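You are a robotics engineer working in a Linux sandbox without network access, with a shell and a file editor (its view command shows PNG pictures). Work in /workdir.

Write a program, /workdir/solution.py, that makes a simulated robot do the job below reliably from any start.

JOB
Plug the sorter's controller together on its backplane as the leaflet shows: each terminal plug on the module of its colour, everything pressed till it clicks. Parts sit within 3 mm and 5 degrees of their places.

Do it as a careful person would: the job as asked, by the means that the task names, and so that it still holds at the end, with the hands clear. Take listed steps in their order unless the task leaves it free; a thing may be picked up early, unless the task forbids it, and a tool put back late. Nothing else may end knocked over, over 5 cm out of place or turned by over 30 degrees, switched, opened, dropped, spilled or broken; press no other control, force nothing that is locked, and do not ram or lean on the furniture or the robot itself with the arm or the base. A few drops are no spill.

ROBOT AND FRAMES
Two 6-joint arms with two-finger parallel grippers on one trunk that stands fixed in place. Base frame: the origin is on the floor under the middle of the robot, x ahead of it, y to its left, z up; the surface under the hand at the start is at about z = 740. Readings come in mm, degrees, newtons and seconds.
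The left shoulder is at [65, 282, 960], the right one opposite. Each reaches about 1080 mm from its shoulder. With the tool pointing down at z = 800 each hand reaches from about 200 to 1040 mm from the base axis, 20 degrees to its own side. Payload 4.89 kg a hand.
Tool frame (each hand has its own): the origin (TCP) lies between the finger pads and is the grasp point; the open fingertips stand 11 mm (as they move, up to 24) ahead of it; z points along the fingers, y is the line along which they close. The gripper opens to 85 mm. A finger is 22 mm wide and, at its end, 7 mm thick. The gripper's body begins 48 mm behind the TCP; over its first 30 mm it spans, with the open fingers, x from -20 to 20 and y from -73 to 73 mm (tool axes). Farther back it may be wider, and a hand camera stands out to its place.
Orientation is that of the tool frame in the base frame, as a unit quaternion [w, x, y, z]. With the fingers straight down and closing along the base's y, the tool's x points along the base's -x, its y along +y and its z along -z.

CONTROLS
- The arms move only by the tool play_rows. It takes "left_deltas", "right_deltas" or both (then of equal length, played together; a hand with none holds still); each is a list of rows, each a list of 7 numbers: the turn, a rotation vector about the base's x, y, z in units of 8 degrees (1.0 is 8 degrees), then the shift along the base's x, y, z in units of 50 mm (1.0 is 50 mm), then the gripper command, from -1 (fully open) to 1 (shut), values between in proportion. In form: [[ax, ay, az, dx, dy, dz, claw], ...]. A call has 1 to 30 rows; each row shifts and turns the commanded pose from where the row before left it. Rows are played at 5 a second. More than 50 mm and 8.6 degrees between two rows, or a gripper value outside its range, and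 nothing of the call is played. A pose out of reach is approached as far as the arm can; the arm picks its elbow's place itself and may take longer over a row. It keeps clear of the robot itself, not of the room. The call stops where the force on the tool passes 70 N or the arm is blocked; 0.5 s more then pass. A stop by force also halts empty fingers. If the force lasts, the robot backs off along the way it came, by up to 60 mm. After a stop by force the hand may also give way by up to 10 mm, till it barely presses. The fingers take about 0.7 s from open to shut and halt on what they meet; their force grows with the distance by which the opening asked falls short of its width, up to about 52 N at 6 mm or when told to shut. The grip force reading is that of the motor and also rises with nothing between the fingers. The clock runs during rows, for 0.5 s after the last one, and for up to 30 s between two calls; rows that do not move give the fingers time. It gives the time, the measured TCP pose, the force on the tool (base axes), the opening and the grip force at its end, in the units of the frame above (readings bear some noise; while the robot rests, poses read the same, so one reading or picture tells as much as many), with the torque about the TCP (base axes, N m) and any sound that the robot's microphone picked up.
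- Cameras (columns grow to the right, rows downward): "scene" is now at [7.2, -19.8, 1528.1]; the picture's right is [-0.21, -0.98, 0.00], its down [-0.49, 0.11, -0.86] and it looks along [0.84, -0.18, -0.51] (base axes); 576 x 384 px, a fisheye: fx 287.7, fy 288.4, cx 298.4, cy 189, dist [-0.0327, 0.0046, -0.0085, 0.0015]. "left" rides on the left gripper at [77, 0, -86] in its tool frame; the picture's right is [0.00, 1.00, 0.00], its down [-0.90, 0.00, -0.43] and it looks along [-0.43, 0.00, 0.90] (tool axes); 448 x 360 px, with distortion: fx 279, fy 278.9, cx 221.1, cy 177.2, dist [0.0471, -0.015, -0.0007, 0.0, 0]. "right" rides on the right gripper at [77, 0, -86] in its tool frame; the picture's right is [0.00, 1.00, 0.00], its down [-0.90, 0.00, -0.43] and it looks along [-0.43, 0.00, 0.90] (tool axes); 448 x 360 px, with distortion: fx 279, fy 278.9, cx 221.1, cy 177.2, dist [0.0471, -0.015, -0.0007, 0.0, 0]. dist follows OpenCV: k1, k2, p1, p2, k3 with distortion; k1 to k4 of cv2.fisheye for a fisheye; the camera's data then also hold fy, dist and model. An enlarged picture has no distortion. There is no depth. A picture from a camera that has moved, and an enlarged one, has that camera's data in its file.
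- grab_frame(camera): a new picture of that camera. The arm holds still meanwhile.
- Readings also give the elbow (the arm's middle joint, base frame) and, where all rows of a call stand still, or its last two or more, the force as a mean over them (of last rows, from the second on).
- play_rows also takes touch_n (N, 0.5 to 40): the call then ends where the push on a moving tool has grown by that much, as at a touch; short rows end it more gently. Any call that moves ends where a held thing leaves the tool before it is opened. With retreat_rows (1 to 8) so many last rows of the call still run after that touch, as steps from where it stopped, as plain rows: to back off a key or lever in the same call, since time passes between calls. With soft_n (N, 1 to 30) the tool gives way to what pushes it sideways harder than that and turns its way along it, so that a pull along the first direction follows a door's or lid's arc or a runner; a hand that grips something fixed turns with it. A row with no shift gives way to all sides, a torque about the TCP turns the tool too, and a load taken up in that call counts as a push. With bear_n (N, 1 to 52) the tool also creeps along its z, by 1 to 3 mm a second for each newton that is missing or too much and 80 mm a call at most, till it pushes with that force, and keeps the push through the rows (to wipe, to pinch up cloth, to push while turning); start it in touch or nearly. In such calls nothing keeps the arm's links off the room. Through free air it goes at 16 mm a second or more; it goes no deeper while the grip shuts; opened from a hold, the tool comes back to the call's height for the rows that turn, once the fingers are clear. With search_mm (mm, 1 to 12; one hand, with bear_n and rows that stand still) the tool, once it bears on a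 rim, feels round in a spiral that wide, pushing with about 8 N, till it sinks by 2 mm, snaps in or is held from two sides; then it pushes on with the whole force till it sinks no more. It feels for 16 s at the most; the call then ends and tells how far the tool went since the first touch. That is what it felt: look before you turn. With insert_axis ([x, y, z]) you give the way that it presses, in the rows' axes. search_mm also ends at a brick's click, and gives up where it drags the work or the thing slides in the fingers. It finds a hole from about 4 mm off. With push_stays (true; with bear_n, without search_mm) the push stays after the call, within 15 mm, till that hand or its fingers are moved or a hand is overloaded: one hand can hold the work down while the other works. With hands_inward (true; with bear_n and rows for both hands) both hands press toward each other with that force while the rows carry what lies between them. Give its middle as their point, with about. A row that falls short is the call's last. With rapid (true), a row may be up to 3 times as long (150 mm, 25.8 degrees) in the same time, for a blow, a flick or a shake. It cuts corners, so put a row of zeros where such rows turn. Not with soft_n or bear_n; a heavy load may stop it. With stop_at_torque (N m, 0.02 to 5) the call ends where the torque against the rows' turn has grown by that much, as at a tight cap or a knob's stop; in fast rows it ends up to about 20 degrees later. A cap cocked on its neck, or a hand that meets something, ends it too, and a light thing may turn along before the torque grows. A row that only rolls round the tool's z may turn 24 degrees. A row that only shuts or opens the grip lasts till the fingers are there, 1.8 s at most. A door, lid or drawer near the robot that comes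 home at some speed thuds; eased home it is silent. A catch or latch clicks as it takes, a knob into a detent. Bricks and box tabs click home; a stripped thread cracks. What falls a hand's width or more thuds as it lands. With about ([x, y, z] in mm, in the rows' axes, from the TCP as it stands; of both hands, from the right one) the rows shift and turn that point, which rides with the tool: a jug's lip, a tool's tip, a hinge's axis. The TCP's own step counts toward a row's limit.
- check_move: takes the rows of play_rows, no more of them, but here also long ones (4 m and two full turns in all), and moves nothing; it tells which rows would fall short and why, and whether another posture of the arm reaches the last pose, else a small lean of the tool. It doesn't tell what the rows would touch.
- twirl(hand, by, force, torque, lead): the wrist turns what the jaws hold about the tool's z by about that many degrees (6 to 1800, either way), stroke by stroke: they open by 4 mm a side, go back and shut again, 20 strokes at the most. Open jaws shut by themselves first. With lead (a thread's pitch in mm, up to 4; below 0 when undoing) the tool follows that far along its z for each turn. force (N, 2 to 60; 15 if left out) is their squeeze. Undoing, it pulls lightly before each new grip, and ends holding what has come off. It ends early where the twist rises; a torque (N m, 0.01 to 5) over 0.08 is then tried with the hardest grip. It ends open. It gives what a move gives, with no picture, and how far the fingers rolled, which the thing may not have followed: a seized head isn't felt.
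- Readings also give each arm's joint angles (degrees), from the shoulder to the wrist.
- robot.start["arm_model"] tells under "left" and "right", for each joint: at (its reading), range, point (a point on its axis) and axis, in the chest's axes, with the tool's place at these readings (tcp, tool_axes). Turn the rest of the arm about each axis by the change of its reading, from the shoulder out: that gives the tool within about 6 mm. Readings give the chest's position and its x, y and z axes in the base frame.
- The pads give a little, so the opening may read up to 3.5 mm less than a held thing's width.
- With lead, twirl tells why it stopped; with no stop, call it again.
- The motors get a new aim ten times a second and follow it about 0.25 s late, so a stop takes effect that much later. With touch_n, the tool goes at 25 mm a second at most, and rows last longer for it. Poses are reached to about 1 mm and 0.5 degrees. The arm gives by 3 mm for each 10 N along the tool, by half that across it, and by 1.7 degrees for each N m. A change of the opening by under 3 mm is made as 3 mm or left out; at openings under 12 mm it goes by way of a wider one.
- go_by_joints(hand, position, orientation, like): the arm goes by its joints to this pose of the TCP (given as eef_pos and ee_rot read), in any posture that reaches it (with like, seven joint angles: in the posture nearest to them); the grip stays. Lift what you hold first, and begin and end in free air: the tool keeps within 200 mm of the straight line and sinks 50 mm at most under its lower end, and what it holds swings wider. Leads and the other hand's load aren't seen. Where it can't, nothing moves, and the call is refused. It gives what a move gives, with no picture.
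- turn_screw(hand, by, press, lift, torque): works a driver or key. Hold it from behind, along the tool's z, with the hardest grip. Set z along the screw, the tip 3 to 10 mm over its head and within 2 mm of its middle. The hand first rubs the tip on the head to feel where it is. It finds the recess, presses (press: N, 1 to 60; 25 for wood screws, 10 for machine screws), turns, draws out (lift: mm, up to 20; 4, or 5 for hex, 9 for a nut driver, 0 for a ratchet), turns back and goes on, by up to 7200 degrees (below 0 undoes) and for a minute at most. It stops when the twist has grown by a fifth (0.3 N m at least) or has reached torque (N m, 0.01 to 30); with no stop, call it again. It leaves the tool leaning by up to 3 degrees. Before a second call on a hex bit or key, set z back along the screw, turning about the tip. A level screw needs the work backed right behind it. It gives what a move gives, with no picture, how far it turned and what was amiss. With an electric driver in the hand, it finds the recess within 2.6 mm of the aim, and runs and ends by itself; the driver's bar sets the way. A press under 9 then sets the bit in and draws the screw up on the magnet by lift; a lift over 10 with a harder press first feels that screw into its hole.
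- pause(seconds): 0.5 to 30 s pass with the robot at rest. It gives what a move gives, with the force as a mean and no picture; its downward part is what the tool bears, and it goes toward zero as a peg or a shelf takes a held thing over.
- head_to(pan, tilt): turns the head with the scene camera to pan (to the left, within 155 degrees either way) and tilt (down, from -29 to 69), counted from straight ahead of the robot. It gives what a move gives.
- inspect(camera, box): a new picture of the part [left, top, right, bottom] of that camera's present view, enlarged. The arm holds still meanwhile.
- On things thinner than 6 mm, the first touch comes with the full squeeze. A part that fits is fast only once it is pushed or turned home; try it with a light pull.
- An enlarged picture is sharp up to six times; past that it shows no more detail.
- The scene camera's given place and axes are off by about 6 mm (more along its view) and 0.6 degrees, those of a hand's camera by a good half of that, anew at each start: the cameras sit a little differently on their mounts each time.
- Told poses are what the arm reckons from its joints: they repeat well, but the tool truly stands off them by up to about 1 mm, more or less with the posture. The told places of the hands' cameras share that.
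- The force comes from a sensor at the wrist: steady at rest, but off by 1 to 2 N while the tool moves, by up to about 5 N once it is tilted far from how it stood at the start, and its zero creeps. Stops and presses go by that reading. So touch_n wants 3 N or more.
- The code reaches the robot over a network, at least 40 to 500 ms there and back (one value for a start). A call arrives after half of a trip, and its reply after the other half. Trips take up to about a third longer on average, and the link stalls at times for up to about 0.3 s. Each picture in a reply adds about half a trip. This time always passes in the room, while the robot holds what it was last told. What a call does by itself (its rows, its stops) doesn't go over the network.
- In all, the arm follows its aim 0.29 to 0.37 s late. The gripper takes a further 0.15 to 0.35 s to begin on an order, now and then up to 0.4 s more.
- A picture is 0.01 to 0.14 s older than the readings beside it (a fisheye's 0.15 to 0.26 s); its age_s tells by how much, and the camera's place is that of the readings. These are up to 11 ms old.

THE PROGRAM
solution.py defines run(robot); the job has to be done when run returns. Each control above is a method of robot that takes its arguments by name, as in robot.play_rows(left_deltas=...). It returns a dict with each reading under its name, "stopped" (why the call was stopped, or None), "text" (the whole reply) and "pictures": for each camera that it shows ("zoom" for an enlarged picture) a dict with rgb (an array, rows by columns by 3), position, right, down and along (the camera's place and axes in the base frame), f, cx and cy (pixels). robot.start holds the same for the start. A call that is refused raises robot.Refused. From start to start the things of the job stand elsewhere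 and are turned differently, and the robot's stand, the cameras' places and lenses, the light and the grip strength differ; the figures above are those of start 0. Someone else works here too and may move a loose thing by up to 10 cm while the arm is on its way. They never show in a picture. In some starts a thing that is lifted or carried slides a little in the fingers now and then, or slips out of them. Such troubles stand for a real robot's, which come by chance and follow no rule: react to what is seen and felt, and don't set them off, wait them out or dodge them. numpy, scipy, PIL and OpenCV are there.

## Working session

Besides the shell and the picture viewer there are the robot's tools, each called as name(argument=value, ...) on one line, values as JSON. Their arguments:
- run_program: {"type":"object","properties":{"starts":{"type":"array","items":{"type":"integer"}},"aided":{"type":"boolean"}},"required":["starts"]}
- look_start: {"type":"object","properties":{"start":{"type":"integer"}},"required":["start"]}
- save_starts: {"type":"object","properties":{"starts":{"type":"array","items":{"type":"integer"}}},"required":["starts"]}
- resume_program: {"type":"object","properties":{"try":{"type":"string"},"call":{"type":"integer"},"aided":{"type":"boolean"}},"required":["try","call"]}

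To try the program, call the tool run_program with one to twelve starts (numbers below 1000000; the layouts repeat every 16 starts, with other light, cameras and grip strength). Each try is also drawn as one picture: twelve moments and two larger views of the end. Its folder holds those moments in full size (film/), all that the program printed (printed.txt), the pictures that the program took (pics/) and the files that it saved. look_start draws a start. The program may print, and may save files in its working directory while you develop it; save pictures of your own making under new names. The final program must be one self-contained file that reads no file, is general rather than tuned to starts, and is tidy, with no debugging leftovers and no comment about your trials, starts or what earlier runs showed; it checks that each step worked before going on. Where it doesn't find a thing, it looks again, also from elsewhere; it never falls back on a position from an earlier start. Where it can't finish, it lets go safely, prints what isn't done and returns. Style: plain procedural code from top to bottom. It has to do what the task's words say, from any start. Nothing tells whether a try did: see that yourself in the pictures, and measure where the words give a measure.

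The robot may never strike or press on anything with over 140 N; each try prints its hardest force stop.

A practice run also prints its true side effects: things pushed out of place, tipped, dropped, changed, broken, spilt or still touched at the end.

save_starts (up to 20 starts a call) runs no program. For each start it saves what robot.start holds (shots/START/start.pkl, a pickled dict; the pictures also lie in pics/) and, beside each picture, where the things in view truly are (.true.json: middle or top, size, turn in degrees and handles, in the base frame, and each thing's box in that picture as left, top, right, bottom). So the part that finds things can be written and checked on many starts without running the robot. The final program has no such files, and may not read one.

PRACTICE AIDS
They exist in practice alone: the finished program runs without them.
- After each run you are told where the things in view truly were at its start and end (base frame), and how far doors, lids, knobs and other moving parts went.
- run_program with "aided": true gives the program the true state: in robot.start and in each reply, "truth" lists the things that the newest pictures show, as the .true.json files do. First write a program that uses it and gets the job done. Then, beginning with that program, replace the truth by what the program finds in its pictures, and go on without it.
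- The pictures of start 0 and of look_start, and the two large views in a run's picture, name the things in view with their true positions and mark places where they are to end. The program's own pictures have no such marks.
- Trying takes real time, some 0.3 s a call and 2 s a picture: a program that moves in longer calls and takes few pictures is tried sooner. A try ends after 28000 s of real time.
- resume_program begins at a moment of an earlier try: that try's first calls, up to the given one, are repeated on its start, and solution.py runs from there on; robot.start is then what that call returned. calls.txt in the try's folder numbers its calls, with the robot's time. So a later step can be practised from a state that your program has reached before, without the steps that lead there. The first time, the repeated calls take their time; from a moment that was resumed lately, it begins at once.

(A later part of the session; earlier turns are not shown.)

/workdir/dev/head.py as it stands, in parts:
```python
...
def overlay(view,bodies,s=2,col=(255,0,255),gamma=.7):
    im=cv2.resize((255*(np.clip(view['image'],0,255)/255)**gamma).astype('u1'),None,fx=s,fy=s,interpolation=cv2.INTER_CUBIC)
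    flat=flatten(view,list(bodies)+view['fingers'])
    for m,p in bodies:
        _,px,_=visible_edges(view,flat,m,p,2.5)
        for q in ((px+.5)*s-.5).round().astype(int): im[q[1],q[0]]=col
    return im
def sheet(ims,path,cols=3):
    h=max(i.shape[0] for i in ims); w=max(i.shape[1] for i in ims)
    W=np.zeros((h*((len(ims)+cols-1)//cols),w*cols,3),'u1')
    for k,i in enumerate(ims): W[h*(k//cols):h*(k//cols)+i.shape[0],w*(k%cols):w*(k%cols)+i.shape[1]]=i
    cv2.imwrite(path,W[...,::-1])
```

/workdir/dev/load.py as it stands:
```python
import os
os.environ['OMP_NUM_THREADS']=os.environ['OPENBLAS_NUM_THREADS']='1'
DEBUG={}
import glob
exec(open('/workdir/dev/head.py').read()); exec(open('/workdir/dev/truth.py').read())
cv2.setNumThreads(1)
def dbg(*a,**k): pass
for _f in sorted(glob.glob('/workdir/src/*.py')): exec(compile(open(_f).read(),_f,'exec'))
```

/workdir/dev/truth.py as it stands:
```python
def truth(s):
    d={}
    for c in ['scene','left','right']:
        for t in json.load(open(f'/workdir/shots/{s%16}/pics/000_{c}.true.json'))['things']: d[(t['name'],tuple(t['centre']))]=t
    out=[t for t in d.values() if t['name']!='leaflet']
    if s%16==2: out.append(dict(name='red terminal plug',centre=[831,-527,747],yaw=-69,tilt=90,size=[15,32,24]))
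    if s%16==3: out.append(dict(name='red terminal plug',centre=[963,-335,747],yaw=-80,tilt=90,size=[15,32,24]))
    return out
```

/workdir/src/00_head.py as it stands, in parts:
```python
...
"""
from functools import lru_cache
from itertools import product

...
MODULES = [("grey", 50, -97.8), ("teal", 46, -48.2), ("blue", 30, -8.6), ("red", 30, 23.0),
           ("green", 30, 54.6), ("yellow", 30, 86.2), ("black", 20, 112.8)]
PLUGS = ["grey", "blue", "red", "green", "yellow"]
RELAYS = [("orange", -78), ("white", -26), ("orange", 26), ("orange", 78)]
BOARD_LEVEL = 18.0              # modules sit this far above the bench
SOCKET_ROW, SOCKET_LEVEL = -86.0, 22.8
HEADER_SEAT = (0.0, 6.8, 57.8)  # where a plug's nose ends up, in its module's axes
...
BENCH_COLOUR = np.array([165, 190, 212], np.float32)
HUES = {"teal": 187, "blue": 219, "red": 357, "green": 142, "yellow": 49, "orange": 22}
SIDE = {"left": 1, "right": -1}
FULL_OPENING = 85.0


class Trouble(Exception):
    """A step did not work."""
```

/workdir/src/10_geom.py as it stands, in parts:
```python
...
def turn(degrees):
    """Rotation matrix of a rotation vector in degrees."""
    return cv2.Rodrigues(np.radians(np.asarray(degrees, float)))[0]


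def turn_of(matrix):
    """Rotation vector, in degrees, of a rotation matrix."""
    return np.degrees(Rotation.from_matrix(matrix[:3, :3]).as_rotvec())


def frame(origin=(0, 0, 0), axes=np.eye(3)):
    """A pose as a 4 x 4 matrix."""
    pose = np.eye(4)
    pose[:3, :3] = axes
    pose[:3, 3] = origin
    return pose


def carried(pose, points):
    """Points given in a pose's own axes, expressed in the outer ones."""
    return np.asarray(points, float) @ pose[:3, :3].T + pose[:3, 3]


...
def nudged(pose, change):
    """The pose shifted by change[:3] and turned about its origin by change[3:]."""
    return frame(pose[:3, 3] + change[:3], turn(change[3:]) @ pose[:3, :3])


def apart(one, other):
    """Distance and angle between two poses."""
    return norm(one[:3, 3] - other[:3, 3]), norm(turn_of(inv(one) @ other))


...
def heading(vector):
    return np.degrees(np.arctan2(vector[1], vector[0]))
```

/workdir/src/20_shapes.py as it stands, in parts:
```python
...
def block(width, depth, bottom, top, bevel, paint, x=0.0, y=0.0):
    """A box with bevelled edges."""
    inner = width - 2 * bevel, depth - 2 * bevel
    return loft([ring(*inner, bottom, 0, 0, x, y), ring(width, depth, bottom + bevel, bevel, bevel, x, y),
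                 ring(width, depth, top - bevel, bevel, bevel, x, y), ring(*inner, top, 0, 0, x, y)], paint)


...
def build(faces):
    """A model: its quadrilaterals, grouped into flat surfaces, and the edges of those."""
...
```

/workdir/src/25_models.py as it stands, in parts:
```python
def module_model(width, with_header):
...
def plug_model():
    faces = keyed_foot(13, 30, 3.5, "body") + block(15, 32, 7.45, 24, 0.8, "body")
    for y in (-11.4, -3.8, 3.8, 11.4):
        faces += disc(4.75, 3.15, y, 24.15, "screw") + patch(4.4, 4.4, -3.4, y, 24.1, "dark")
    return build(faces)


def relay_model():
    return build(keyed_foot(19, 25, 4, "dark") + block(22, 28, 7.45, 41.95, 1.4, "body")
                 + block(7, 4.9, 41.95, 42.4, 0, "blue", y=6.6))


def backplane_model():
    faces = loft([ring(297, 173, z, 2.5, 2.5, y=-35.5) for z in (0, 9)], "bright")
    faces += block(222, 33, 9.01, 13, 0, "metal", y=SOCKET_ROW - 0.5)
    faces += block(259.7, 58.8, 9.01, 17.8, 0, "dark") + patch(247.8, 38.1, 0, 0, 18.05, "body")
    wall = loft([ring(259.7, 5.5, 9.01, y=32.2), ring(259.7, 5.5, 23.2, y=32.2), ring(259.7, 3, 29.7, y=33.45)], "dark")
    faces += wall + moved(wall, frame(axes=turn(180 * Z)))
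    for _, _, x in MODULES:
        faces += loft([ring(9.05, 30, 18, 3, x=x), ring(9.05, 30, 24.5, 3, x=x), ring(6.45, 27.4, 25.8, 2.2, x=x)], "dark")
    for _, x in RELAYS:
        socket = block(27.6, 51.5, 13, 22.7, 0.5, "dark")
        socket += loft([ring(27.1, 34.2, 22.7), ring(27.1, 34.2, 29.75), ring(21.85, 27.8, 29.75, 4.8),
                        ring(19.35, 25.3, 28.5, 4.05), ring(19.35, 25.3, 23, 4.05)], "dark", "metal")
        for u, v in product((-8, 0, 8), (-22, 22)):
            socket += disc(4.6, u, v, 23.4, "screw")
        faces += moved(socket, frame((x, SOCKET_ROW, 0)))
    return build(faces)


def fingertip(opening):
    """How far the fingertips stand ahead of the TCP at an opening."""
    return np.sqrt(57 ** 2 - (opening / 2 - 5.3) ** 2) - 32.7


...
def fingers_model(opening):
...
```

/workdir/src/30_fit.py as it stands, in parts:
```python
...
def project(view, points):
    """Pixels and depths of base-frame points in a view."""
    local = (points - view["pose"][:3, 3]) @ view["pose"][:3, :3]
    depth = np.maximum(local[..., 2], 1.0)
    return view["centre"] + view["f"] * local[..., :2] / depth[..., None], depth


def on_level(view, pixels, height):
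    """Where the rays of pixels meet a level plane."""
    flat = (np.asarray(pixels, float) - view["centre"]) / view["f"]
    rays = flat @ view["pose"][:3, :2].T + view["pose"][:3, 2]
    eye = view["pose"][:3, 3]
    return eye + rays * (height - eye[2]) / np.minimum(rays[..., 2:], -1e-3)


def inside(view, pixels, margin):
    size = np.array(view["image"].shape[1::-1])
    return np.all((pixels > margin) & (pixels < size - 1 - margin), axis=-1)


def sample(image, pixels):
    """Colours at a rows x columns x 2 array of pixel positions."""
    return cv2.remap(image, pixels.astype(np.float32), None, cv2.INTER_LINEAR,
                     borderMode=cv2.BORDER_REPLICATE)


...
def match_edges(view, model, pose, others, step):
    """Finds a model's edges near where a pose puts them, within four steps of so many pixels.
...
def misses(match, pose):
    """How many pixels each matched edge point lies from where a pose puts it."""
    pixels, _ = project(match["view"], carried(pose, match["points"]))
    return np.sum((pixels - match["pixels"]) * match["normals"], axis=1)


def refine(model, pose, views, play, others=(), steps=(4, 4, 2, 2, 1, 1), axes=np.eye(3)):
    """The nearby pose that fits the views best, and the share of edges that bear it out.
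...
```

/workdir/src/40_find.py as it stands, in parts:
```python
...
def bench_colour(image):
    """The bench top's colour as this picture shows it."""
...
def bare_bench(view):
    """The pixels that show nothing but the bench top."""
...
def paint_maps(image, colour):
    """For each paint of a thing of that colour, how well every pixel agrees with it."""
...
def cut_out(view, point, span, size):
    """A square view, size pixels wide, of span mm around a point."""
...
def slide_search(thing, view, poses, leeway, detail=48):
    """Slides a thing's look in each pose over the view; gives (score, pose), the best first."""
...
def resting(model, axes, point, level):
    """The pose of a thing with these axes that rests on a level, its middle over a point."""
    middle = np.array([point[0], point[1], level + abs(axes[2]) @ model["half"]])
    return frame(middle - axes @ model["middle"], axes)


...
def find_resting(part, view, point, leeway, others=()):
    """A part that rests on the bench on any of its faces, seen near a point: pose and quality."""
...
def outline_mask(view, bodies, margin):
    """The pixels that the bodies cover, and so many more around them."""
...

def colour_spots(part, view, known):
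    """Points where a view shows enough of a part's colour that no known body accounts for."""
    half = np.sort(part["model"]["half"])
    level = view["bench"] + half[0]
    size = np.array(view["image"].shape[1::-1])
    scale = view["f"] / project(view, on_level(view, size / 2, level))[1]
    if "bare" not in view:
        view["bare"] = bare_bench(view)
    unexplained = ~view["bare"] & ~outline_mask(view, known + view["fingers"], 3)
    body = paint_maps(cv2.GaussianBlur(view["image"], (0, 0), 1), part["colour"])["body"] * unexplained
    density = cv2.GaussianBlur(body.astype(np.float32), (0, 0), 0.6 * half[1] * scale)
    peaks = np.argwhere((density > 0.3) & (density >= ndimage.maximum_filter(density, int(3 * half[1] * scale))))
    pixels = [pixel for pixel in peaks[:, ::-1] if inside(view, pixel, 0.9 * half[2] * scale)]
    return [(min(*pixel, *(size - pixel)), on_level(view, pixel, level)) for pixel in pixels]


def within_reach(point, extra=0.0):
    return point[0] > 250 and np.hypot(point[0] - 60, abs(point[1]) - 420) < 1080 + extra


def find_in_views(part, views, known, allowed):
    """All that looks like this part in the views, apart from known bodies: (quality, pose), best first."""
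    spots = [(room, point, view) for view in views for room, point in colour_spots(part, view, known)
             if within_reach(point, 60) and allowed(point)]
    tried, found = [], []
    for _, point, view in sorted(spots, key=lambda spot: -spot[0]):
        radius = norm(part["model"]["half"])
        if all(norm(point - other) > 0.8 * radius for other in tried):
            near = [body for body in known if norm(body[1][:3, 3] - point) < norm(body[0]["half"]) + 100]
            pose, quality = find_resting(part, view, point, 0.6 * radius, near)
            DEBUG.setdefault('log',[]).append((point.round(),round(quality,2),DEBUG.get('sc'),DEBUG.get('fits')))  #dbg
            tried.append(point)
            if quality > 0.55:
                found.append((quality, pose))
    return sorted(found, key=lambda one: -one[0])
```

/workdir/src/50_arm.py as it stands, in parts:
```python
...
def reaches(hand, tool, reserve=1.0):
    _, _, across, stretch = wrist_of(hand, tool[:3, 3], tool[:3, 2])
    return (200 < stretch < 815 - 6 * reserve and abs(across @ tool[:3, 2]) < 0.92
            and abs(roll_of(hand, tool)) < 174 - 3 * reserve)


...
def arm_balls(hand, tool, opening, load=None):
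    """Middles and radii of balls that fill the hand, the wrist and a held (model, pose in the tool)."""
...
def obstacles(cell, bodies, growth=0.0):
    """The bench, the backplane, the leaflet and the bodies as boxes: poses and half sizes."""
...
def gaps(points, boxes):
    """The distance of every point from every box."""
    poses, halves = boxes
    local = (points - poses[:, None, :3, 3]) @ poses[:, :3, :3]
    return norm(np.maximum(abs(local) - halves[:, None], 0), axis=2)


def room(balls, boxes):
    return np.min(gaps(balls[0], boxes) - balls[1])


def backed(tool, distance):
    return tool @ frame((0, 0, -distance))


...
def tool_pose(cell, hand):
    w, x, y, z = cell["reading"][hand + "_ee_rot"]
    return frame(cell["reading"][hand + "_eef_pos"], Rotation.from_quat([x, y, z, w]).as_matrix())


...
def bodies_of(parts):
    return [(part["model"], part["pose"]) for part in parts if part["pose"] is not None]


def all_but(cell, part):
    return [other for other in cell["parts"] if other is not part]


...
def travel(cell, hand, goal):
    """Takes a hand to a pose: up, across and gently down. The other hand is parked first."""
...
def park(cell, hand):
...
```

```bash
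cd /workdir; python3 - <<'E'
s=open('src/40_find.py').read()
i=s.index('def colour_spots')
s=s[:i]+'''def colour_spots(part, view, known):
    """Where a view shows a patch of a part's colour that no known body accounts for.

    Gives (how freely the patch stands, how far it is from the picture's edge, point).
    """
    half = np.sort(part["model"]["half"])
    level = view["bench"] + half[0]
    size = np.array(view["image"].shape[1::-1])
    scale = view["f"] / project(view, on_level(view, size / 2, level))[1]
    unexplained = (~view["bare"] & ~outline_mask(view, known + view["fingers"], 3)).astype(np.float32)
    body = paint_maps(cv2.GaussianBlur(view["image"], (0, 0), 1), part["colour"])["body"] * unexplained
    density = cv2.GaussianBlur(body.astype(np.float32), (0, 0), 0.6 * half[1] * scale)
    peaks = np.argwhere((density > 0.3) & (density >= ndimage.maximum_filter(density, int(3 * half[1] * scale))))
    clutter = cv2.erode(unexplained, np.ones((int(9 * scale) | 1,) * 2))
    circle = np.array([[turn(angle * Z)[:2, 0] for angle in range(0, 360, 10)]]) * (norm(half) + 14) * scale
    return [(1 - sample(clutter, pixel + circle).mean(), min(*pixel, *(size - pixel)), on_level(view, pixel, level))
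            for pixel in peaks[:, ::-1] if inside(view, pixel, 0.9 * half[2] * scale)]


def on_bench(cell, point, margin):
    """Whether a point is on the bench, that far from its edges, and roughly within reach."""
    return (cv2.pointPolygonTest(cell["bench outline"], (point[0], point[1]), True) > margin
            and np.hypot(point[0] - 60, abs(point[1]) - 420) < 1140)


def find_in_views(cell, part, views, known):
    """The pose of what looks most like a part in the views, apart from known bodies; or None."""
    radius = norm(part["model"]["half"])
    spots = [(*spot, view) for view in views for spot in colour_spots(part, view, known)]
    tried, found = list(part["not at"]), [(0, None)]
    for freedom, _, point, view in sorted(spots, key=lambda spot: -spot[1]):
        if freedom > 0.4 and on_bench(cell, point, 8) and all(norm((point - other)[:2]) > radius for other in tried):
            near = [body for body in known if norm(body[1][:3, 3] - point) < norm(body[0]["half"]) + 100]
            pose, quality = find_resting(part, view, point, 0.6 * radius, near)
            DEBUG.setdefault('log',[]).append((point.round(),round(quality,2),DEBUG.get('sc'),DEBUG.get('fits'),round(float(freedom),2)))  #dbg
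            tried.append(point)
            if quality > 0.55:
                found.append((quality + 0.25 * freedom, pose))
    return max(found, key=lambda one: one[0])[1]


'''
open('src/40_find.py','w').write(s)
s=open('src/00_head.py').read()
s=s.replace("FULL_OPENING = 85.0\n","FULL_OPENING = 85.0\nCRUISING_HEIGHT = 60.0          # hands and what they carry cross the bench at least this high\nSTANDOFF = 60.0                 # a hand comes in straight from this far off a grip\n")
open('src/00_head.py','w').write(s)
E
cat > src/60_look.py <<'E'
# ------------------------------------------------------------------- looking

def told_pose(picture):
    axes = np.column_stack([picture["right"], picture["down"], picture["along"]])
    return frame(picture["position"], Rotation.from_matrix(axes).as_matrix())


def as_view(cell, camera, picture):
    """A picture with its colours balanced on the bench's, and with its camera's corrected pose."""
    image, told = picture["rgb"].astype(np.float32), told_pose(picture)
    view = {"told": told, "pose": told @ cell["mount"][camera], "f": picture["f"], "bench": cell["plate"][2, 3],
            "centre": np.array([picture["cx"], picture["cy"]]), "fingers": [],
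            "image": image * (BENCH_COLOUR / bench_colour(image))}
    view["bare"] = bare_bench(view)
    return view


def head_view(cell, pan, tilt):
    robot = cell["robot"]
    robot.head_to(pan=pan, tilt=tilt)
    lens = robot.start["pictures"]["scene"]
    box = [int(lens[centre] + side * 0.192 * lens["f"]) for side in (-1, 1) for centre in ("cx", "cy")]
    return as_view(cell, "scene", robot.inspect(camera="scene", box=box)["pictures"]["zoom"])


def hand_view(cell, hand, point, radius):
    """A hand camera's enlarged view of so many mm around a point."""
    robot, tool = cell["robot"], tool_pose(cell, hand)
    lens = robot.start["pictures"][hand]
    size = np.array(lens["rgb"].shape[1::-1])
    pixel, depth = project({"pose": tool @ cell["lens on tool"][hand], "f": lens["f"],
                            "centre": np.array([lens["cx"], lens["cy"]])}, point)
    half = size * min(0.5, radius * lens["f"] / depth / size[1])
    pixel = np.clip(pixel, half, size - half)
    box = np.round([*pixel - half, *pixel + half]).astype(int).tolist()
    view = as_view(cell, hand, robot.inspect(camera=hand, box=box)["pictures"]["zoom"])
    view["fingers"] = [(fingers_model(round(cell["reading"][hand + "_width"])), tool)]
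    return view


def look_down(cell, point, radius, distance=120, bearing=0, hands=tuple(SIDE)):
    """Looks at a point with the handiest hand, as nearly from a bearing as it reaches: hand and view."""
    boxes = obstacles(cell, bodies_of(cell["parts"]))
    choices = []
    for hand, lean, swing in product(hands, (8, 20, 32, 44), range(-180, 180, 20)):
        axes = turn((bearing + swing) * Z) @ turn((180 - lean) * Y)
        tool = frame(point - axes @ (15, 0, distance), axes)
        if reaches(hand, tool, 3) and room(arm_balls(hand, tool, FULL_OPENING), boxes) > 20:
            cost = lean + abs(swing) / 4 + 15 * (hand not in cell["out"]) - 0.04 * SIDE[hand] * point[1]
            choices.append((cost, hand, tool))
    if not choices:
        raise Trouble("no hand gets a view of it")
    _, hand, tool = min(choices, key=lambda choice: choice[0])
    cell["opening"][hand] = FULL_OPENING
    travel(cell, hand, tool)
    return hand, hand_view(cell, hand, point, radius)


def calibrate(views, plate, plate_play):
    """From views of the backplane: how their camera sits off its told pose, and the backplane's pose."""
    model, matches = backplane_model(), []
    for view in views:
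        guess = slide_search({"model": model, "colour": "green"}, view, [plate], 25, 128)[0][1]
        pose, share = refine(model, guess, [view], (6, 6, 8, 0.6, 0.6, 2), steps=(4, 4, 3, 2, 2, 1, 1))
        dbg('  plate view', round(share, 2), pose[:3, 3].round(1))  #dbg
        if share > 0.45:
            matches.append(match_edges(view, model, pose, (), 1))
    if 2 * len(matches) <= len(views):
        raise Trouble("the backplane does not show clearly")
    play = np.array([3, 3, 4, 0.4, 0.4, 0.4, plate_play, plate_play, plate_play, 0.01, 0.01, plate_play / 4])

    def poses(values):
        return nudged(np.eye(4), values[:6] * play[:6]), nudged(plate, values[6:] * play[6:])

    def errors(values):
        mount, pose = poses(values)
        parts = [values]
        for match in matches:
            match["view"]["pose"] = match["view"]["told"] @ mount
            parts.append(np.arcsinh(misses(match, pose)) * np.sqrt(match["weights"] / 20))
        return np.concatenate(parts)

    return poses(least_squares(errors, np.zeros(12)).x)


def find_backplane(cell, views):
    """Finds the backplane in the head's views, then calibrates all three cameras on it."""
    model, fits = backplane_model(), []
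    for view in views:
        middle = on_level(view, np.array(view["image"].shape[1::-1]) / 2, view["bench"])
        guesses = [frame(middle, turn((yaw - 90) * Z)) for yaw in range(-24, 25, 4)]
        guess = slide_search({"model": model, "colour": "green"}, view, guesses, 220, 64)[0][1]
        pose, share = refine(model, guess, [view], (10, 10, 12, 0.5, 0.5, 4), steps=(3, 3, 2, 2, 1, 1))
        shown = inside(view, project(view, carried(pose, model["quads"]))[0], 0).mean()
        fits.append((share * shown, pose, view))
        if share * shown > 0.6:
            break
    quality, pose, view = max(fits, key=lambda fit: fit[0])
    dbg('plate', round(quality, 2), len(fits), pose[:3, 3].round(1))  #dbg
    if quality < 0.3:
        raise Trouble("the backplane is not in sight")
    cell["plate"] = frame(pose[:3, 3], turn(heading(pose[:3, 0]) * Z))
    map_bench(cell, views)
    plates = []
    for hand, side in SIDE.items():
        point = carried(cell["plate"], (-25 * side, -35, 20))
        close = [look_down(cell, point, 125, distance, bearing * side, [hand])[1]
                 for bearing, distance in ((-100, 130), (-50, 190), (0, 110), (60, 130))]
        cell["mount"][hand], cell["plate"] = calibrate(close, cell["plate"], 10)
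        plates.append(cell["plate"])
        dbg(hand, 'mount', cell["mount"][hand][:3, 3].round(2), turn_of(cell["mount"][hand]).round(2), 'plate', plates[-1][:3, 3].round(2), round(heading(plates[-1][:, 0]), 2))  #dbg
    mean = np.mean(plates, axis=0)
    cell["plate"] = frame(mean[:3, 3], turn(heading(mean[:3, 0]) * Z))
    cell["mount"]["scene"], _ = calibrate([view], cell["plate"], 0.01)
    for view in views:
        view.update(pose=view["told"] @ cell["mount"]["scene"], bench=mean[2, 3])


def marked(views, masks, points):
    """Whether any of the views' masks is set where it shows each of a grid of points."""
    result = np.zeros(points.shape[:2], bool)
    for view, mask in zip(views, masks):
        pixels, _ = project(view, points)
        result |= inside(view, pixels, 2) & (sample(mask.astype(np.float32), pixels) > 0.5)
    return result


def bench_grid(cell):
    """Points on the bench's level, 5 mm apart, in rows along the backplane: its own and the base's."""
    across, back = np.meshgrid(np.arange(-1000, 1001, 5.0), np.arange(-600, 331, 5.0))
    points = np.dstack([across, back, 0 * back])
    return points, carried(cell["plate"], points)


def map_bench(cell, views):
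    """Finds the bench's outline and the leaflet, which hides the bench behind the backplane."""
    local, points = bench_grid(cell)
    labels, _ = ndimage.label(marked(views, [view["bare"] for view in views], points))
    bare = labels == 1 + np.bincount(labels.ravel(), minlength=2)[1:].argmax()
    if not bare.any():
        raise Trouble("the bench is not in sight")
    cell["bench outline"] = cv2.convexHull(points[bare][:, :2].astype(np.float32))
    across, foot = local[0, :, 0], np.where(bare, local[..., 1], 60).max(0)
    middle = abs(across) < 110
    line = least_squares(lambda line: np.polyval(line, across[middle]) - foot[middle],
                         [0, np.median(foot[middle])], loss="cauchy", f_scale=4).x
    labels, _ = ndimage.label((foot < np.polyval(line, across) + 30) & (abs(across) < 330) | middle)
    left, right = across[labels == labels[middle][0]][[0, -1]]
    cell["leaflet"] = (build(block(right - left, 90, 0, 280, 0, "bright", (left + right) / 2, 45)),
                       cell["plate"] @ frame((0, line[1], 0), turn(heading((1, line[0])) * Z)))
    dbg('leaflet', line.round(2), left, right)  #dbg


def find_free_spots(cell, views):
    """Places on the bench with nothing around them but the parts."""
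    _, points = bench_grid(cell)
    masks = [view["bare"] | outline_mask(view, bodies_of(cell["parts"]), 22) for view in views]
    free = ndimage.distance_transform_edt(ndimage.binary_closing(marked(views, masks, points)), 5) > 65
    cell["spots"] = np.array([point for point in points[::5, ::5][free[::5, ::5]] if on_bench(cell, point, 75)])


def fixtures(cell):
    return [(backplane_model(), cell["plate"]), cell["leaflet"]]


def survey(cell):
    """With both hands out of the way, the head's views of the whole bench."""
    for hand in sorted(cell["out"]):
        park(cell, hand)
    return [head_view(cell, pan, tilt) for pan, tilt in
            ((0, 38), (20, 38), (-20, 38), (-40, 38), (-36, 53), (-12, 53), (12, 53), (36, 53), (40, 38))]


def find_loose_parts(cell, views):
    """Finds the loose parts, those in plain colours last. One that does not show keeps its last pose."""
    known = fixtures(cell) + bodies_of(part for part in cell["parts"] if part["seated"])
    loose = [part for part in cell["parts"] if not part["seated"]]
    for part in sorted(loose, key=lambda part: (part["colour"] not in HUES, -norm(part["model"]["half"]))):
        DEBUG['log'] = []  #dbg
        pose = find_in_views(cell, part, views, known)
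        DEBUG.setdefault('logs', {})[id(part)] = DEBUG['log']  #dbg
        if pose is not None:
            part["pose"] = pose
            known.append((part["model"], pose))


def middle_of(part):
    return carried(part["pose"], part["model"]["middle"])


def bodies_around(cell, part):
    """The other things near a part, which may hide some of it."""
    near = bodies_of(all_but(cell, part)) + fixtures(cell)[:1]
    return [(model, pose) for model, pose in near if norm(pose[:3, 3] - middle_of(part)) < norm(model["half"]) + 110]


def track(cell, part, view):
    """Refits a resting part's pose to a view; tells whether the part shows where it is thought to be."""
    pose, share = refine(part["model"], part["pose"], [view], (3, 3, 0.3, 0.05, 0.05, 4), bodies_around(cell, part))
    dbg('  track', part['name'], round(share, 2), np.round(apart(pose, part['pose']), 1))  #dbg
    if share > 0.45:
        part["pose"] = pose
    return share > 0.45


def examine(cell, part, bearing=0):
    """Looks closely where a part is thought to be; tells whether it is there, and notes how it lies."""
    point = middle_of(part)
    _, view = look_down(cell, point, 45 + norm(part["model"]["half"]), bearing=bearing)
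    for other in all_but(cell, part):
        if other["pose"] is not None and not other["seated"] and inside(view, project(view, middle_of(other))[0], 15):
            track(cell, other, view)
    pose, quality = find_resting(part, view, point, 18, bodies_around(cell, part))
    dbg_view('examine', view, part, pose, round(quality, 2), DEBUG.get('sc'), DEBUG.get('fits', [])[:4])  #dbg
    if quality > 0.62:
        part["pose"] = pose
    return quality > 0.62


def sweep(cell, part, last_seen):
    """Searches the bench with the hand cameras, beginning where the part was last seen."""
    points = [point for point in bench_grid(cell)[1][::36, 10::42].reshape(-1, 3) if on_bench(cell, point, 0)]
    known = fixtures(cell) + bodies_of(all_but(cell, part))
    for point in [last_seen] + sorted(points, key=lambda point: norm(point - last_seen)):
        try:
            _, view = look_down(cell, point, 200, 230)
        except Trouble:
            continue
        part["pose"] = find_in_views(cell, part, [view], known)
        if part["pose"] is not None and examine(cell, part):
            return
    part.update({"pose": None, "not at": []})
    raise Trouble("it is nowhere to be seen")


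def locate(cell, part):
    """Finds out exactly how a loose part lies: where it was, else from the head, else by a search."""
    last_seen = cell["plate"][:3, 3] if part["pose"] is None else middle_of(part)
    if part["pose"] is not None and examine(cell, part):
        return
    part["pose"] = None
    views = survey(cell)
    find_loose_parts(cell, views)
    while part["pose"] is not None and len(part["not at"]) < 4:
        if examine(cell, part) or examine(cell, part, 70):
            return
        part["not at"].append(middle_of(part))
        part["pose"] = find_in_views(cell, part, views, fixtures(cell) + bodies_of(all_but(cell, part)))
    sweep(cell, part, last_seen)


E
cat > src/70_plan.py <<'E'
# ------------------------------------------------------------------ planning

def grip_at(tip, along, closing, model):
    """The tool's pose, in a part's axes, with the fingertips at a point; and the width gripped."""
    width = 2 * abs(closing) @ model["half"]
    axes = np.column_stack([np.cross(closing, along), closing, along])
    return frame(tip - fingertip(width) * along, axes), width


def tip_height(along, down):
    """How far above a surface the middle of the fingertips has to stay."""
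    return 3.6 + 8.8 * norm(np.cross(along, down))


def underside(pose):
    """The direction, in a resting part's axes, that points down."""
    return -np.round(pose[2, :3])


def tumbles_needed(down):
    return round(1 + down[2])


def carrying_grips(model, down):
    """Grips on a resting part, the best first: (grip, width, what points down when it is put back)."""
    sides = [axis for axis in (X, Y, Z, -X, -Y, -Z) if axis @ down == 0]
    for lean, side, hand_side in product((0, 15, 30, 45, 52, 38, 60, 31), sides, (1, -1)):
        along = np.cos(np.radians(lean)) * down + np.sin(np.radians(lean)) * side
        for new_down in [down, side][:1 + (lean > 30)]:
            tip = min(12, 38 - abs(along) @ model["half"]) * along
            for floor in (down, new_down):
                tip -= floor * max(0, tip @ floor + tip_height(along, floor) - abs(floor) @ model["half"])
            yield *grip_at(model["middle"] + tip, along, hand_side * np.cross(down, side), model), new_down


def seating_grips(part):
    """Grips from above on a part's front and back, the best first."""
    top, depth, rim = {"module": (57.8, 22, 12), "plug": (24, 13, 7), "relay": (42, 22, 7)}[part["sort"]]
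    choices = product(range(-40, 41, 10), (-1, 1), (0, 3, 6, 9))
    for lean, side, shift in sorted(choices, key=lambda choice: abs(choice[0] - 2) + 6 * choice[1] + 2 * choice[2]):
        along = turn(lean * Y) @ -Z
        tip = np.array([shift, 0, top - depth / 2]) + along * depth / 2
        tip[2] = max(tip[2], rim + tip_height(along, -Z))
        yield grip_at(tip, along, side * Y, part["model"])


def opening_for(hand, tool, width, boxes, reserve=1.0):
    """The opening with which a hand gets in to a grip and out of it; 0 if it can't."""
    if not (reaches(hand, tool, reserve) and reaches(hand, backed(tool, STANDOFF), reserve)
            and room(arm_balls(hand, tool, width), boxes) > 2.5):
        return 0
    for opening in np.minimum(width + np.array([20, 10]), FULL_OPENING):
        if all(room(arm_balls(hand, backed(tool, back), opening), boxes) > 2.5 for back in (0, 20, 40, STANDOFF)):
            return opening
    return 0


def places_to_put(cell, part, boxes, down):
    """Poses in which a part may be put on a free piece of the bench, the handiest first."""
    here, model = middle_of(part), part["model"]
    spots = cell["spots"]
    space = gaps(spots, (boxes[0][1:], boxes[1][1:])).min(0) - norm(model["half"])
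    costs = (norm(spots - here, axis=1) + 0.6 * norm(spots - part["home"][:3, 3], axis=1)
             - 5 * np.minimum(space, 60) + 0.7 * spots[:, 0])
    level = next(axes for axes in (turn(angle * axis) for angle in (0, 90, -90, 180) for axis in (X, Y))
                 if (axes @ down)[2] < -0.9)
    used = []
    for k in np.argsort(costs):
        in_front = carried(inv(cell["plate"]), spots[k])[1] < -40
        if in_front and space[k] > 25 and len(used) < 14 and all(norm(spots[k] - other) > 90 for other in used):
            used.append(spots[k])
            places = [resting(model, turn(yaw * Z) @ level, spots[k], spots[k, 2]) for yaw in range(0, 360, 30)]
            yield from sorted(places, key=lambda place: apart(place, part["pose"])[1])


def plan_move(cell, part):
    """The first of the fewest moves that take a part home: (hand, grip, width, place or None for home)."""
    boxes = obstacles(cell, bodies_of(all_but(cell, part)))
    seatings = [(hand, grip, width) for grip, width in seating_grips(part) for hand in SIDE
                if opening_for(hand, part["home"] @ grip, width, boxes, 2)]

    @lru_cache(maxsize=None)
    def good_places(down, moves):
        places = places_to_put(cell, part, boxes, np.array(down))
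        return tee((place for place in places if first_move(place, moves, 3)), 1)[0]

    def first_move(pose, moves, reserve):
        if moves == 0:
            return next(((hand, grip, width, None) for hand, grip, width in seatings[:choice]
                         if opening_for(hand, pose @ grip, width, boxes, reserve)), None)
        for (grip, width, down), hand in product(carrying_grips(part["model"], underside(pose)), hands):
            if tumbles_needed(down) < moves and opening_for(hand, pose @ grip, width, boxes, reserve):
                for place in copy(good_places(tuple(down), moves - 1)):
                    if opening_for(hand, place @ grip, width, boxes, 3):
                        return hand, grip, width, place
        return None

    hands = sorted(SIDE, key=lambda hand: -SIDE[hand] * part["pose"][1, 3])
    fewest = tumbles_needed(underside(part["pose"]))
    for moves, reserve in product((fewest, fewest + 1), (2, 0.5)):
        choice = 3 if moves else len(seatings)
        found = seatings and first_move(part["pose"], moves, reserve)
        if found:
            return found
    return None


E
sed -i 's/^from itertools import product/from itertools import product, tee/; s/^from functools import lru_cache/from copy import copy\nfrom functools import lru_cache/' src/00_head.py
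sed -i 's/^def backplane_model/@lru_cache(maxsize=None)\ndef backplane_model/' src/25_models.py
cat > src/90_run.py <<'E'
# ------------------------------------------------------------------- the job

def list_parts():
    """The parts in the leaflet's order, each with its place on the backplane."""
    slots = {colour: np.array([x, 0, BOARD_LEVEL]) for colour, _, x in MODULES}
    parts = [("module", colour, module_model(width, colour in PLUGS), slots[colour]) for colour, width, _ in MODULES]
    parts += [("plug", colour, plug_model(), slots[colour] + HEADER_SEAT) for colour in PLUGS]
    parts += [("relay", colour, relay_model(), (x, SOCKET_ROW, SOCKET_LEVEL)) for colour, x in RELAYS]
    return [{"name": f"{colour} {sort}", "sort": sort, "colour": colour, "model": model, "seat": frame(seat),
             "pose": None, "seated": False, "not at": []} for sort, colour, model, seat in parts]


def new_cell(robot):
    """All that is known of the robot and the bench; the backplane's pose is a stand-in till it is found."""
    cell = {"robot": robot, "reading": robot.start, "parts": list_parts(), "held": None, "out": set(SIDE),
            "opening": dict.fromkeys(SIDE, FULL_OPENING), "mount": dict.fromkeys([*SIDE, "scene"], np.eye(4)),
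            "plate": frame((2000, 0, 740))}
    cell["leaflet"] = backplane_model(), cell["plate"]
    cell["lens on tool"] = {hand: inv(tool_pose(cell, hand)) @ told_pose(robot.start["pictures"][hand]) for hand in SIDE}
    return cell
E
cat > dev/t2.py <<'E'
exec(open('/workdir/dev/load.py').read())
def dbg(*a): print(*a)
class R: pass
for s in map(int,sys.argv[1:]):
    LL=pickle.load(open(f'/workdir/runs/007_start{s}/log.pkl','rb'))
    robot=R(); robot.start=pickle.load(open(f'/workdir/shots/{s}/start.pkl','rb'))
    cell=new_cell(robot); t0=time.time()
    views=[as_view(cell,'scene',e['pic']) for e in LL[:9]]
    it=iter([e['pic'] for e in LL if e['tag']=='plate']*2)
    def look_down(cell,*a): return 'right',as_view(cell,'scene',next(it))
    dbg=lambda *a: print(*a) if 'view' not in a[0] else 0
    find_backplane(cell,views); map_bench(cell,views); print('t',round(time.time()-t0,1))
    find_loose_parts(cell,views); find_free_spots(cell,views); print('t',round(time.time()-t0,1),len(cell['spots']))
    T=truth(s)
    for k in cell['parts']:
        k['home']=cell['plate']@k['seat']
        log=DEBUG['logs'][id(k)]
        if k['pose'] is None: print(k['name'],'NOT FOUND',[(l[0],l[1],l[4]) for l in log]); continue
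        pose=k['pose']; c=middle_of(k)
        t=min([t for t in T if t['name'].startswith(k['colour']) and t['name'].endswith(k['sort'])],key=lambda t:norm(c-t['centre']))
        l=max(log,key=lambda l:l[1]+.25*l[4])
        if k['colour'] not in HUES or norm(c-t['centre'])>5: print(f"{k['name']:14} q={l[1]:.2f} {l[4]}",(c-t['centre']).round(),'yaw',round((heading(pose[:,2])-t['yaw']+90)%360-90),'up',pose[2,:3].round().astype(int),'others',[(float(x[1]),x[4]) for x in log if x is not l and x[1]>0],len(log))
    cell['robot']=None; pickle.dump(cell,open(f'/tmp/cell{s}.pkl','wb'))
E
cd dev; (python3 t2.py 4 5 7 > /tmp/a.txt 2>&1 & python3 t2.py 8 10 14 > /tmp/b.txt 2>&1; wait; cat /tmp/a.txt /tmp/b.txt)
```

```text
plate 0.77 1 [ 883.4 -110.7  741.7]
leaflet [ -0.  150.1] -285.0 140.0
left mount [ 0.2  -2.98 -5.92] [0.23 0.2  0.38] plate [ 892.9  -101.23  740.73] -90.08
right mount [ 0.18 -3.02 -5.9 ] [0.23 0.21 0.37] plate [ 892.92 -101.21  740.71] -90.06
leaflet [ -0.03 152.14] -285.0 145.0
t 2.2
t 18.5 770
grey module    q=0.73 1.0 [-0. -2.  1.] yaw -1 up [1 0 0] others [(0.45, 0.67), (0.34, 0.8), (0.34, 1.0)] 5
black module   q=0.91 1.0 [ 1. -1.  1.] yaw 4 up [1 0 0] others [] 1
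grey plug      q=0.69 1.0 [-0. -1.  1.] yaw 180 up [1 0 0] others [(0.47999998927116394, 1.0), (0.4399999976158142, 1.0), (0.34, 1.0), (0.4399999976158142, 1.0), (0.49, 1.0), (0.4300000071525574, 1.0), (0.6499999761581421, 0.64), (0.5299999713897705, 0.94), (0.4000000059604645, 1.0), (0.39, 1.0), (0.5099999904632568, 0.69), (0.47999998927116394, 1.0)] 13
white relay    q=0.73 1.0 [-6.  1.  1.] yaw -3 up [-1  0  0] others [(0.4699999988079071, 0.89)] 2
plate 0.8 1 [894.7  90.6 742.7]
leaflet [  0.07 179.28] -130.0 300.0
left mount [ 0.98 -1.12  1.07] [-0.03  0.38  0.12] plate [891.85 100.56 738.76] -89.94
right mount [ 0.99 -1.14  1.1 ] [-0.03  0.38  0.11] plate [891.81 100.63 738.68] -89.92
leaflet [  0.08 177.66] -130.0 300.0
t 2.0
t 18.7 784
grey module    q=0.79 1.0 [-1.  1. -1.] yaw 0 up [1 0 0] others [(0.44999998807907104, 0.89), (0.39, 0.81), (0.26, 1.0), (0.51, 0.67)] 5
black module   q=0.86 1.0 [-0.  1. -1.] yaw 4 up [1 0 0] others [] 1
grey plug      q=0.66 1.0 [-1.  0. -1.] yaw 179 up [1 0 0] others [(0.49000000953674316, 1.0), (0.5, 1.0), (0.6000000238418579, 1.0), (0.4000000059604645, 1.0), (0.46000000834465027, 1.0), (0.44999998807907104, 0.64), (0.46000000834465027, 1.0), (0.5, 1.0), (0.4699999988079071, 0.94), (0.4699999988079071, 1.0), (0.53, 0.69), (0.56, 1.0)] 14
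white relay    q=0.77 1.0 [-0.  1. -1.] yaw 179 up [1 0 0] others [(0.4699999988079071, 1.0)] 2
plate 0.82 1 [886.  -46.8 750.6]
leaflet [ -0.06 179.34] -150.0 280.0
left mount [ 3.88 -0.74  4.02] [ 0.08  0.06 -0.01] plate [892.   -49.56 739.66] -90.05
right mount [ 3.88 -0.74  4.02] [ 0.08  0.06 -0.01] plate [892.   -49.56 739.66] -90.05
leaflet [ -0.06 179.  ] -150.0 280.0
t 2.2
t 21.4 787
grey module    q=0.75 0.97 [ 0.  0. -0.] yaw -1 up [1 0 0] others [(0.28, 1.0), (0.41, 0.83), (0.22, 1.0), (0.53, 0.69), (0.46000000834465027, 0.72)] 6
black module   q=0.91 1.0 [-0. -0. -0.] yaw 5 up [1 0 0] others [] 1
grey plug      q=0.70 1.0 [-0.  0.  0.] yaw 180 up [1 0 0] others [(0.4699999988079071, 1.0), (0.5, 1.0), (0.39, 1.0), (0.41, 1.0), (0.5099999904632568, 0.97), (0.6299999952316284, 0.67), (0.53, 1.0), (0.52, 1.0), (0.39, 1.0), (0.46000000834465027, 1.0), (0.47, 1.0), (0.4300000071525574, 1.0), (0.33000001311302185, 1.0), (0.41999998688697815, 0.66)] 16
white relay    q=0.76 1.0 [-0.  1. -0.] yaw 179 up [1 0 0] others [(0.47, 0.41)] 3
plate 0.8 1 [891.2  87.4 728.5]
leaflet [ -0.04 161.49] -315.0 120.0
left mount [-0.16 -0.96 -3.38] [ 0.09  0.39 -0.04] plate [892.36 100.03 738.78] -89.87
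right mount [-0.13 -0.99 -3.36] [ 0.08  0.38 -0.04] plate [892.36  99.98 738.83] -89.87
leaflet [ -0.01 160.13] -315.0 115.0
t 2.0
t 18.2 751
grey module    q=0.79 1.0 [-1.  3. -1.] yaw 1 up [1 0 0] others [(0.28, 0.89), (0.5299999713897705, 1.0), (0.38, 0.81), (0.52, 0.67)] 5
black module   q=0.89 1.0 [-0.  1. -1.] yaw 5 up [1 0 0] others [] 1
grey plug      q=0.74 1.0 [ 1.  1. -1.] yaw 180 up [1 0 0] others [(0.4399999976158142, 1.0), (0.47999998927116394, 1.0), (0.44999998807907104, 0.69), (0.3, 1.0), (0.47999998927116394, 0.53), (0.47, 1.0), (0.5, 0.94), (0.46000000834465027, 1.0), (0.58, 0.69), (0.42, 1.0), (0.49000000953674316, 1.0)] 12
white relay    q=0.74 1.0 [ 0.  1. -1.] yaw 178 up [1 0 0] others [(0.4699999988079071, 1.0)] 4
plate 0.76 1 [ 890.7 -106.9  745.7]
leaflet [  0.15 155.35] -120.0 310.0
left mount [ 1.68 -0.53 -0.66] [-0.39 -0.06  0.17] plate [ 892.33 -101.8   740.06] -90.2
right mount [ 1.57 -0.72 -0.69] [-0.44 -0.04  0.18] plate [ 892.35 -101.76  740.07] -90.2
leaflet [  0.15 155.12] -120.0 310.0
t 2.2
t 20.3 737
grey module    q=0.78 0.78 [ 1. -1.  0.] yaw -1 up [-1  0  0] others [(0.41, 1.0), (0.22, 1.0), (0.45, 0.61), (0.41, 0.69)] 6
black module   q=0.88 1.0 [ 2. -1.  0.] yaw 4 up [1 0 0] others [(0.43, 1.0)] 2
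grey plug      q=0.61 1.0 [-165.  439.    5.] yaw 84 up [0 0 1] others [(0.46, 1.0), (0.4399999976158142, 1.0), (0.43, 1.0), (0.4300000071525574, 1.0), (0.4300000071525574, 1.0), (0.43, 1.0), (0.42, 1.0), (0.3799999952316284, 1.0), (0.43, 1.0), (0.41, 1.0), (0.44, 0.56), (0.4699999988079071, 0.97), (0.6600000262260437, 0.67), (0.41, 1.0), (0.6100000143051147, 1.0), (0.47, 1.0), (0.5600000023841858, 0.64), (0.4399999976158142, 1.0)] 19
white relay    q=0.73 1.0 [ 1. -2.  0.] yaw 178 up [1 0 0] others [] 1
plate 0.82 1 [879.6  51.1 739.7]
leaflet [  0.09 154.07] -255.0 170.0
left mount [ 0.29  0.3  -6.63] [-0.5   0.15 -0.  ] plate [891.9   50.01 739.28] -89.93
right mount [ 0.3   0.32 -6.62] [-0.5   0.14  0.01] plate [891.92  50.01 739.28] -89.95
leaflet [  0.09 156.04] -260.0 170.0
t 2.1
t 18.0 776
grey module    q=0.77 1.0 [-1.  1. -1.] yaw 0 up [1 0 0] others [(0.52, 0.67), (0.34, 1.0), (0.28, 1.0)] 4
black module   q=0.86 1.0 [ 0.  0. -1.] yaw 11 up [0 0 1] others [(0.3, 1.0)] 2
grey plug      q=0.56 1.0 [-1.  0. -0.] yaw 180 up [1 0 0] others [(0.3700000047683716, 1.0), (0.4099999964237213, 0.62), (0.4399999976158142, 0.67), (0.49000000953674316, 0.69), (0.6, 0.69), (0.47, 1.0)] 7
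white relay    q=0.76 1.0 [ 1.  0. -1.] yaw 178 up [1 0 0] others [(0.56, 0.47), (0.4300000071525574, 1.0)] 4
```

```bash
cd /workdir/dev; cat > t3.py <<'E'
exec(open('/workdir/dev/load.py').read())
class R: pass
ims=[]
for s in map(int,sys.argv[1:]):
    LL=pickle.load(open(f'/workdir/runs/007_start{s}/log.pkl','rb'))
    cell=pickle.load(open(f'/tmp/cell{s}.pkl','rb'))
    views=[as_view(cell,'scene',e['pic']) for e in LL[:9]]
    part=cell['parts'][7]; known=fixtures(cell)+bodies_of(all_but(cell,part))
    t=[t for t in truth(s) if t['name']=='grey terminal plug'][0]
    res=[]; fr=find_resting
    def find_resting(part,view,point,*a):
        pose,q=fr(part,view,point,*a); res.append((q,pose,view,point,DEBUG.get('sc'))); return pose,q
    t0=time.time(); find_in_views(cell,part,views,known); find_resting=fr
    res.sort(key=lambda r:(norm(r[3]-t['centre'])>20,-r[0])); print(s,len(res),round(time.time()-t0,1))
    for q,pose,view,point,sc in (res+res*6)[:7]:
        c=cut_out(view,point,90,100); im=overlay(c,[] if pose is None or 1 else [(part['model'],pose)],2,gamma=1)
        cv2.putText(im,f'{q:.2f} {sc[0]:.2f} {sc[1]:.2f}',(2,14),0,.5,(255,0,0)); ims.append(im)
sheet(ims,'/workdir/pics/g.png',7)
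E
python3 t3.py 4 5 7 8 10 14
```

```text
4 13 4.1
5 14 4.2
7 16 4.9
8 12 4.0
10 19 5.7
14 7 2.2
```

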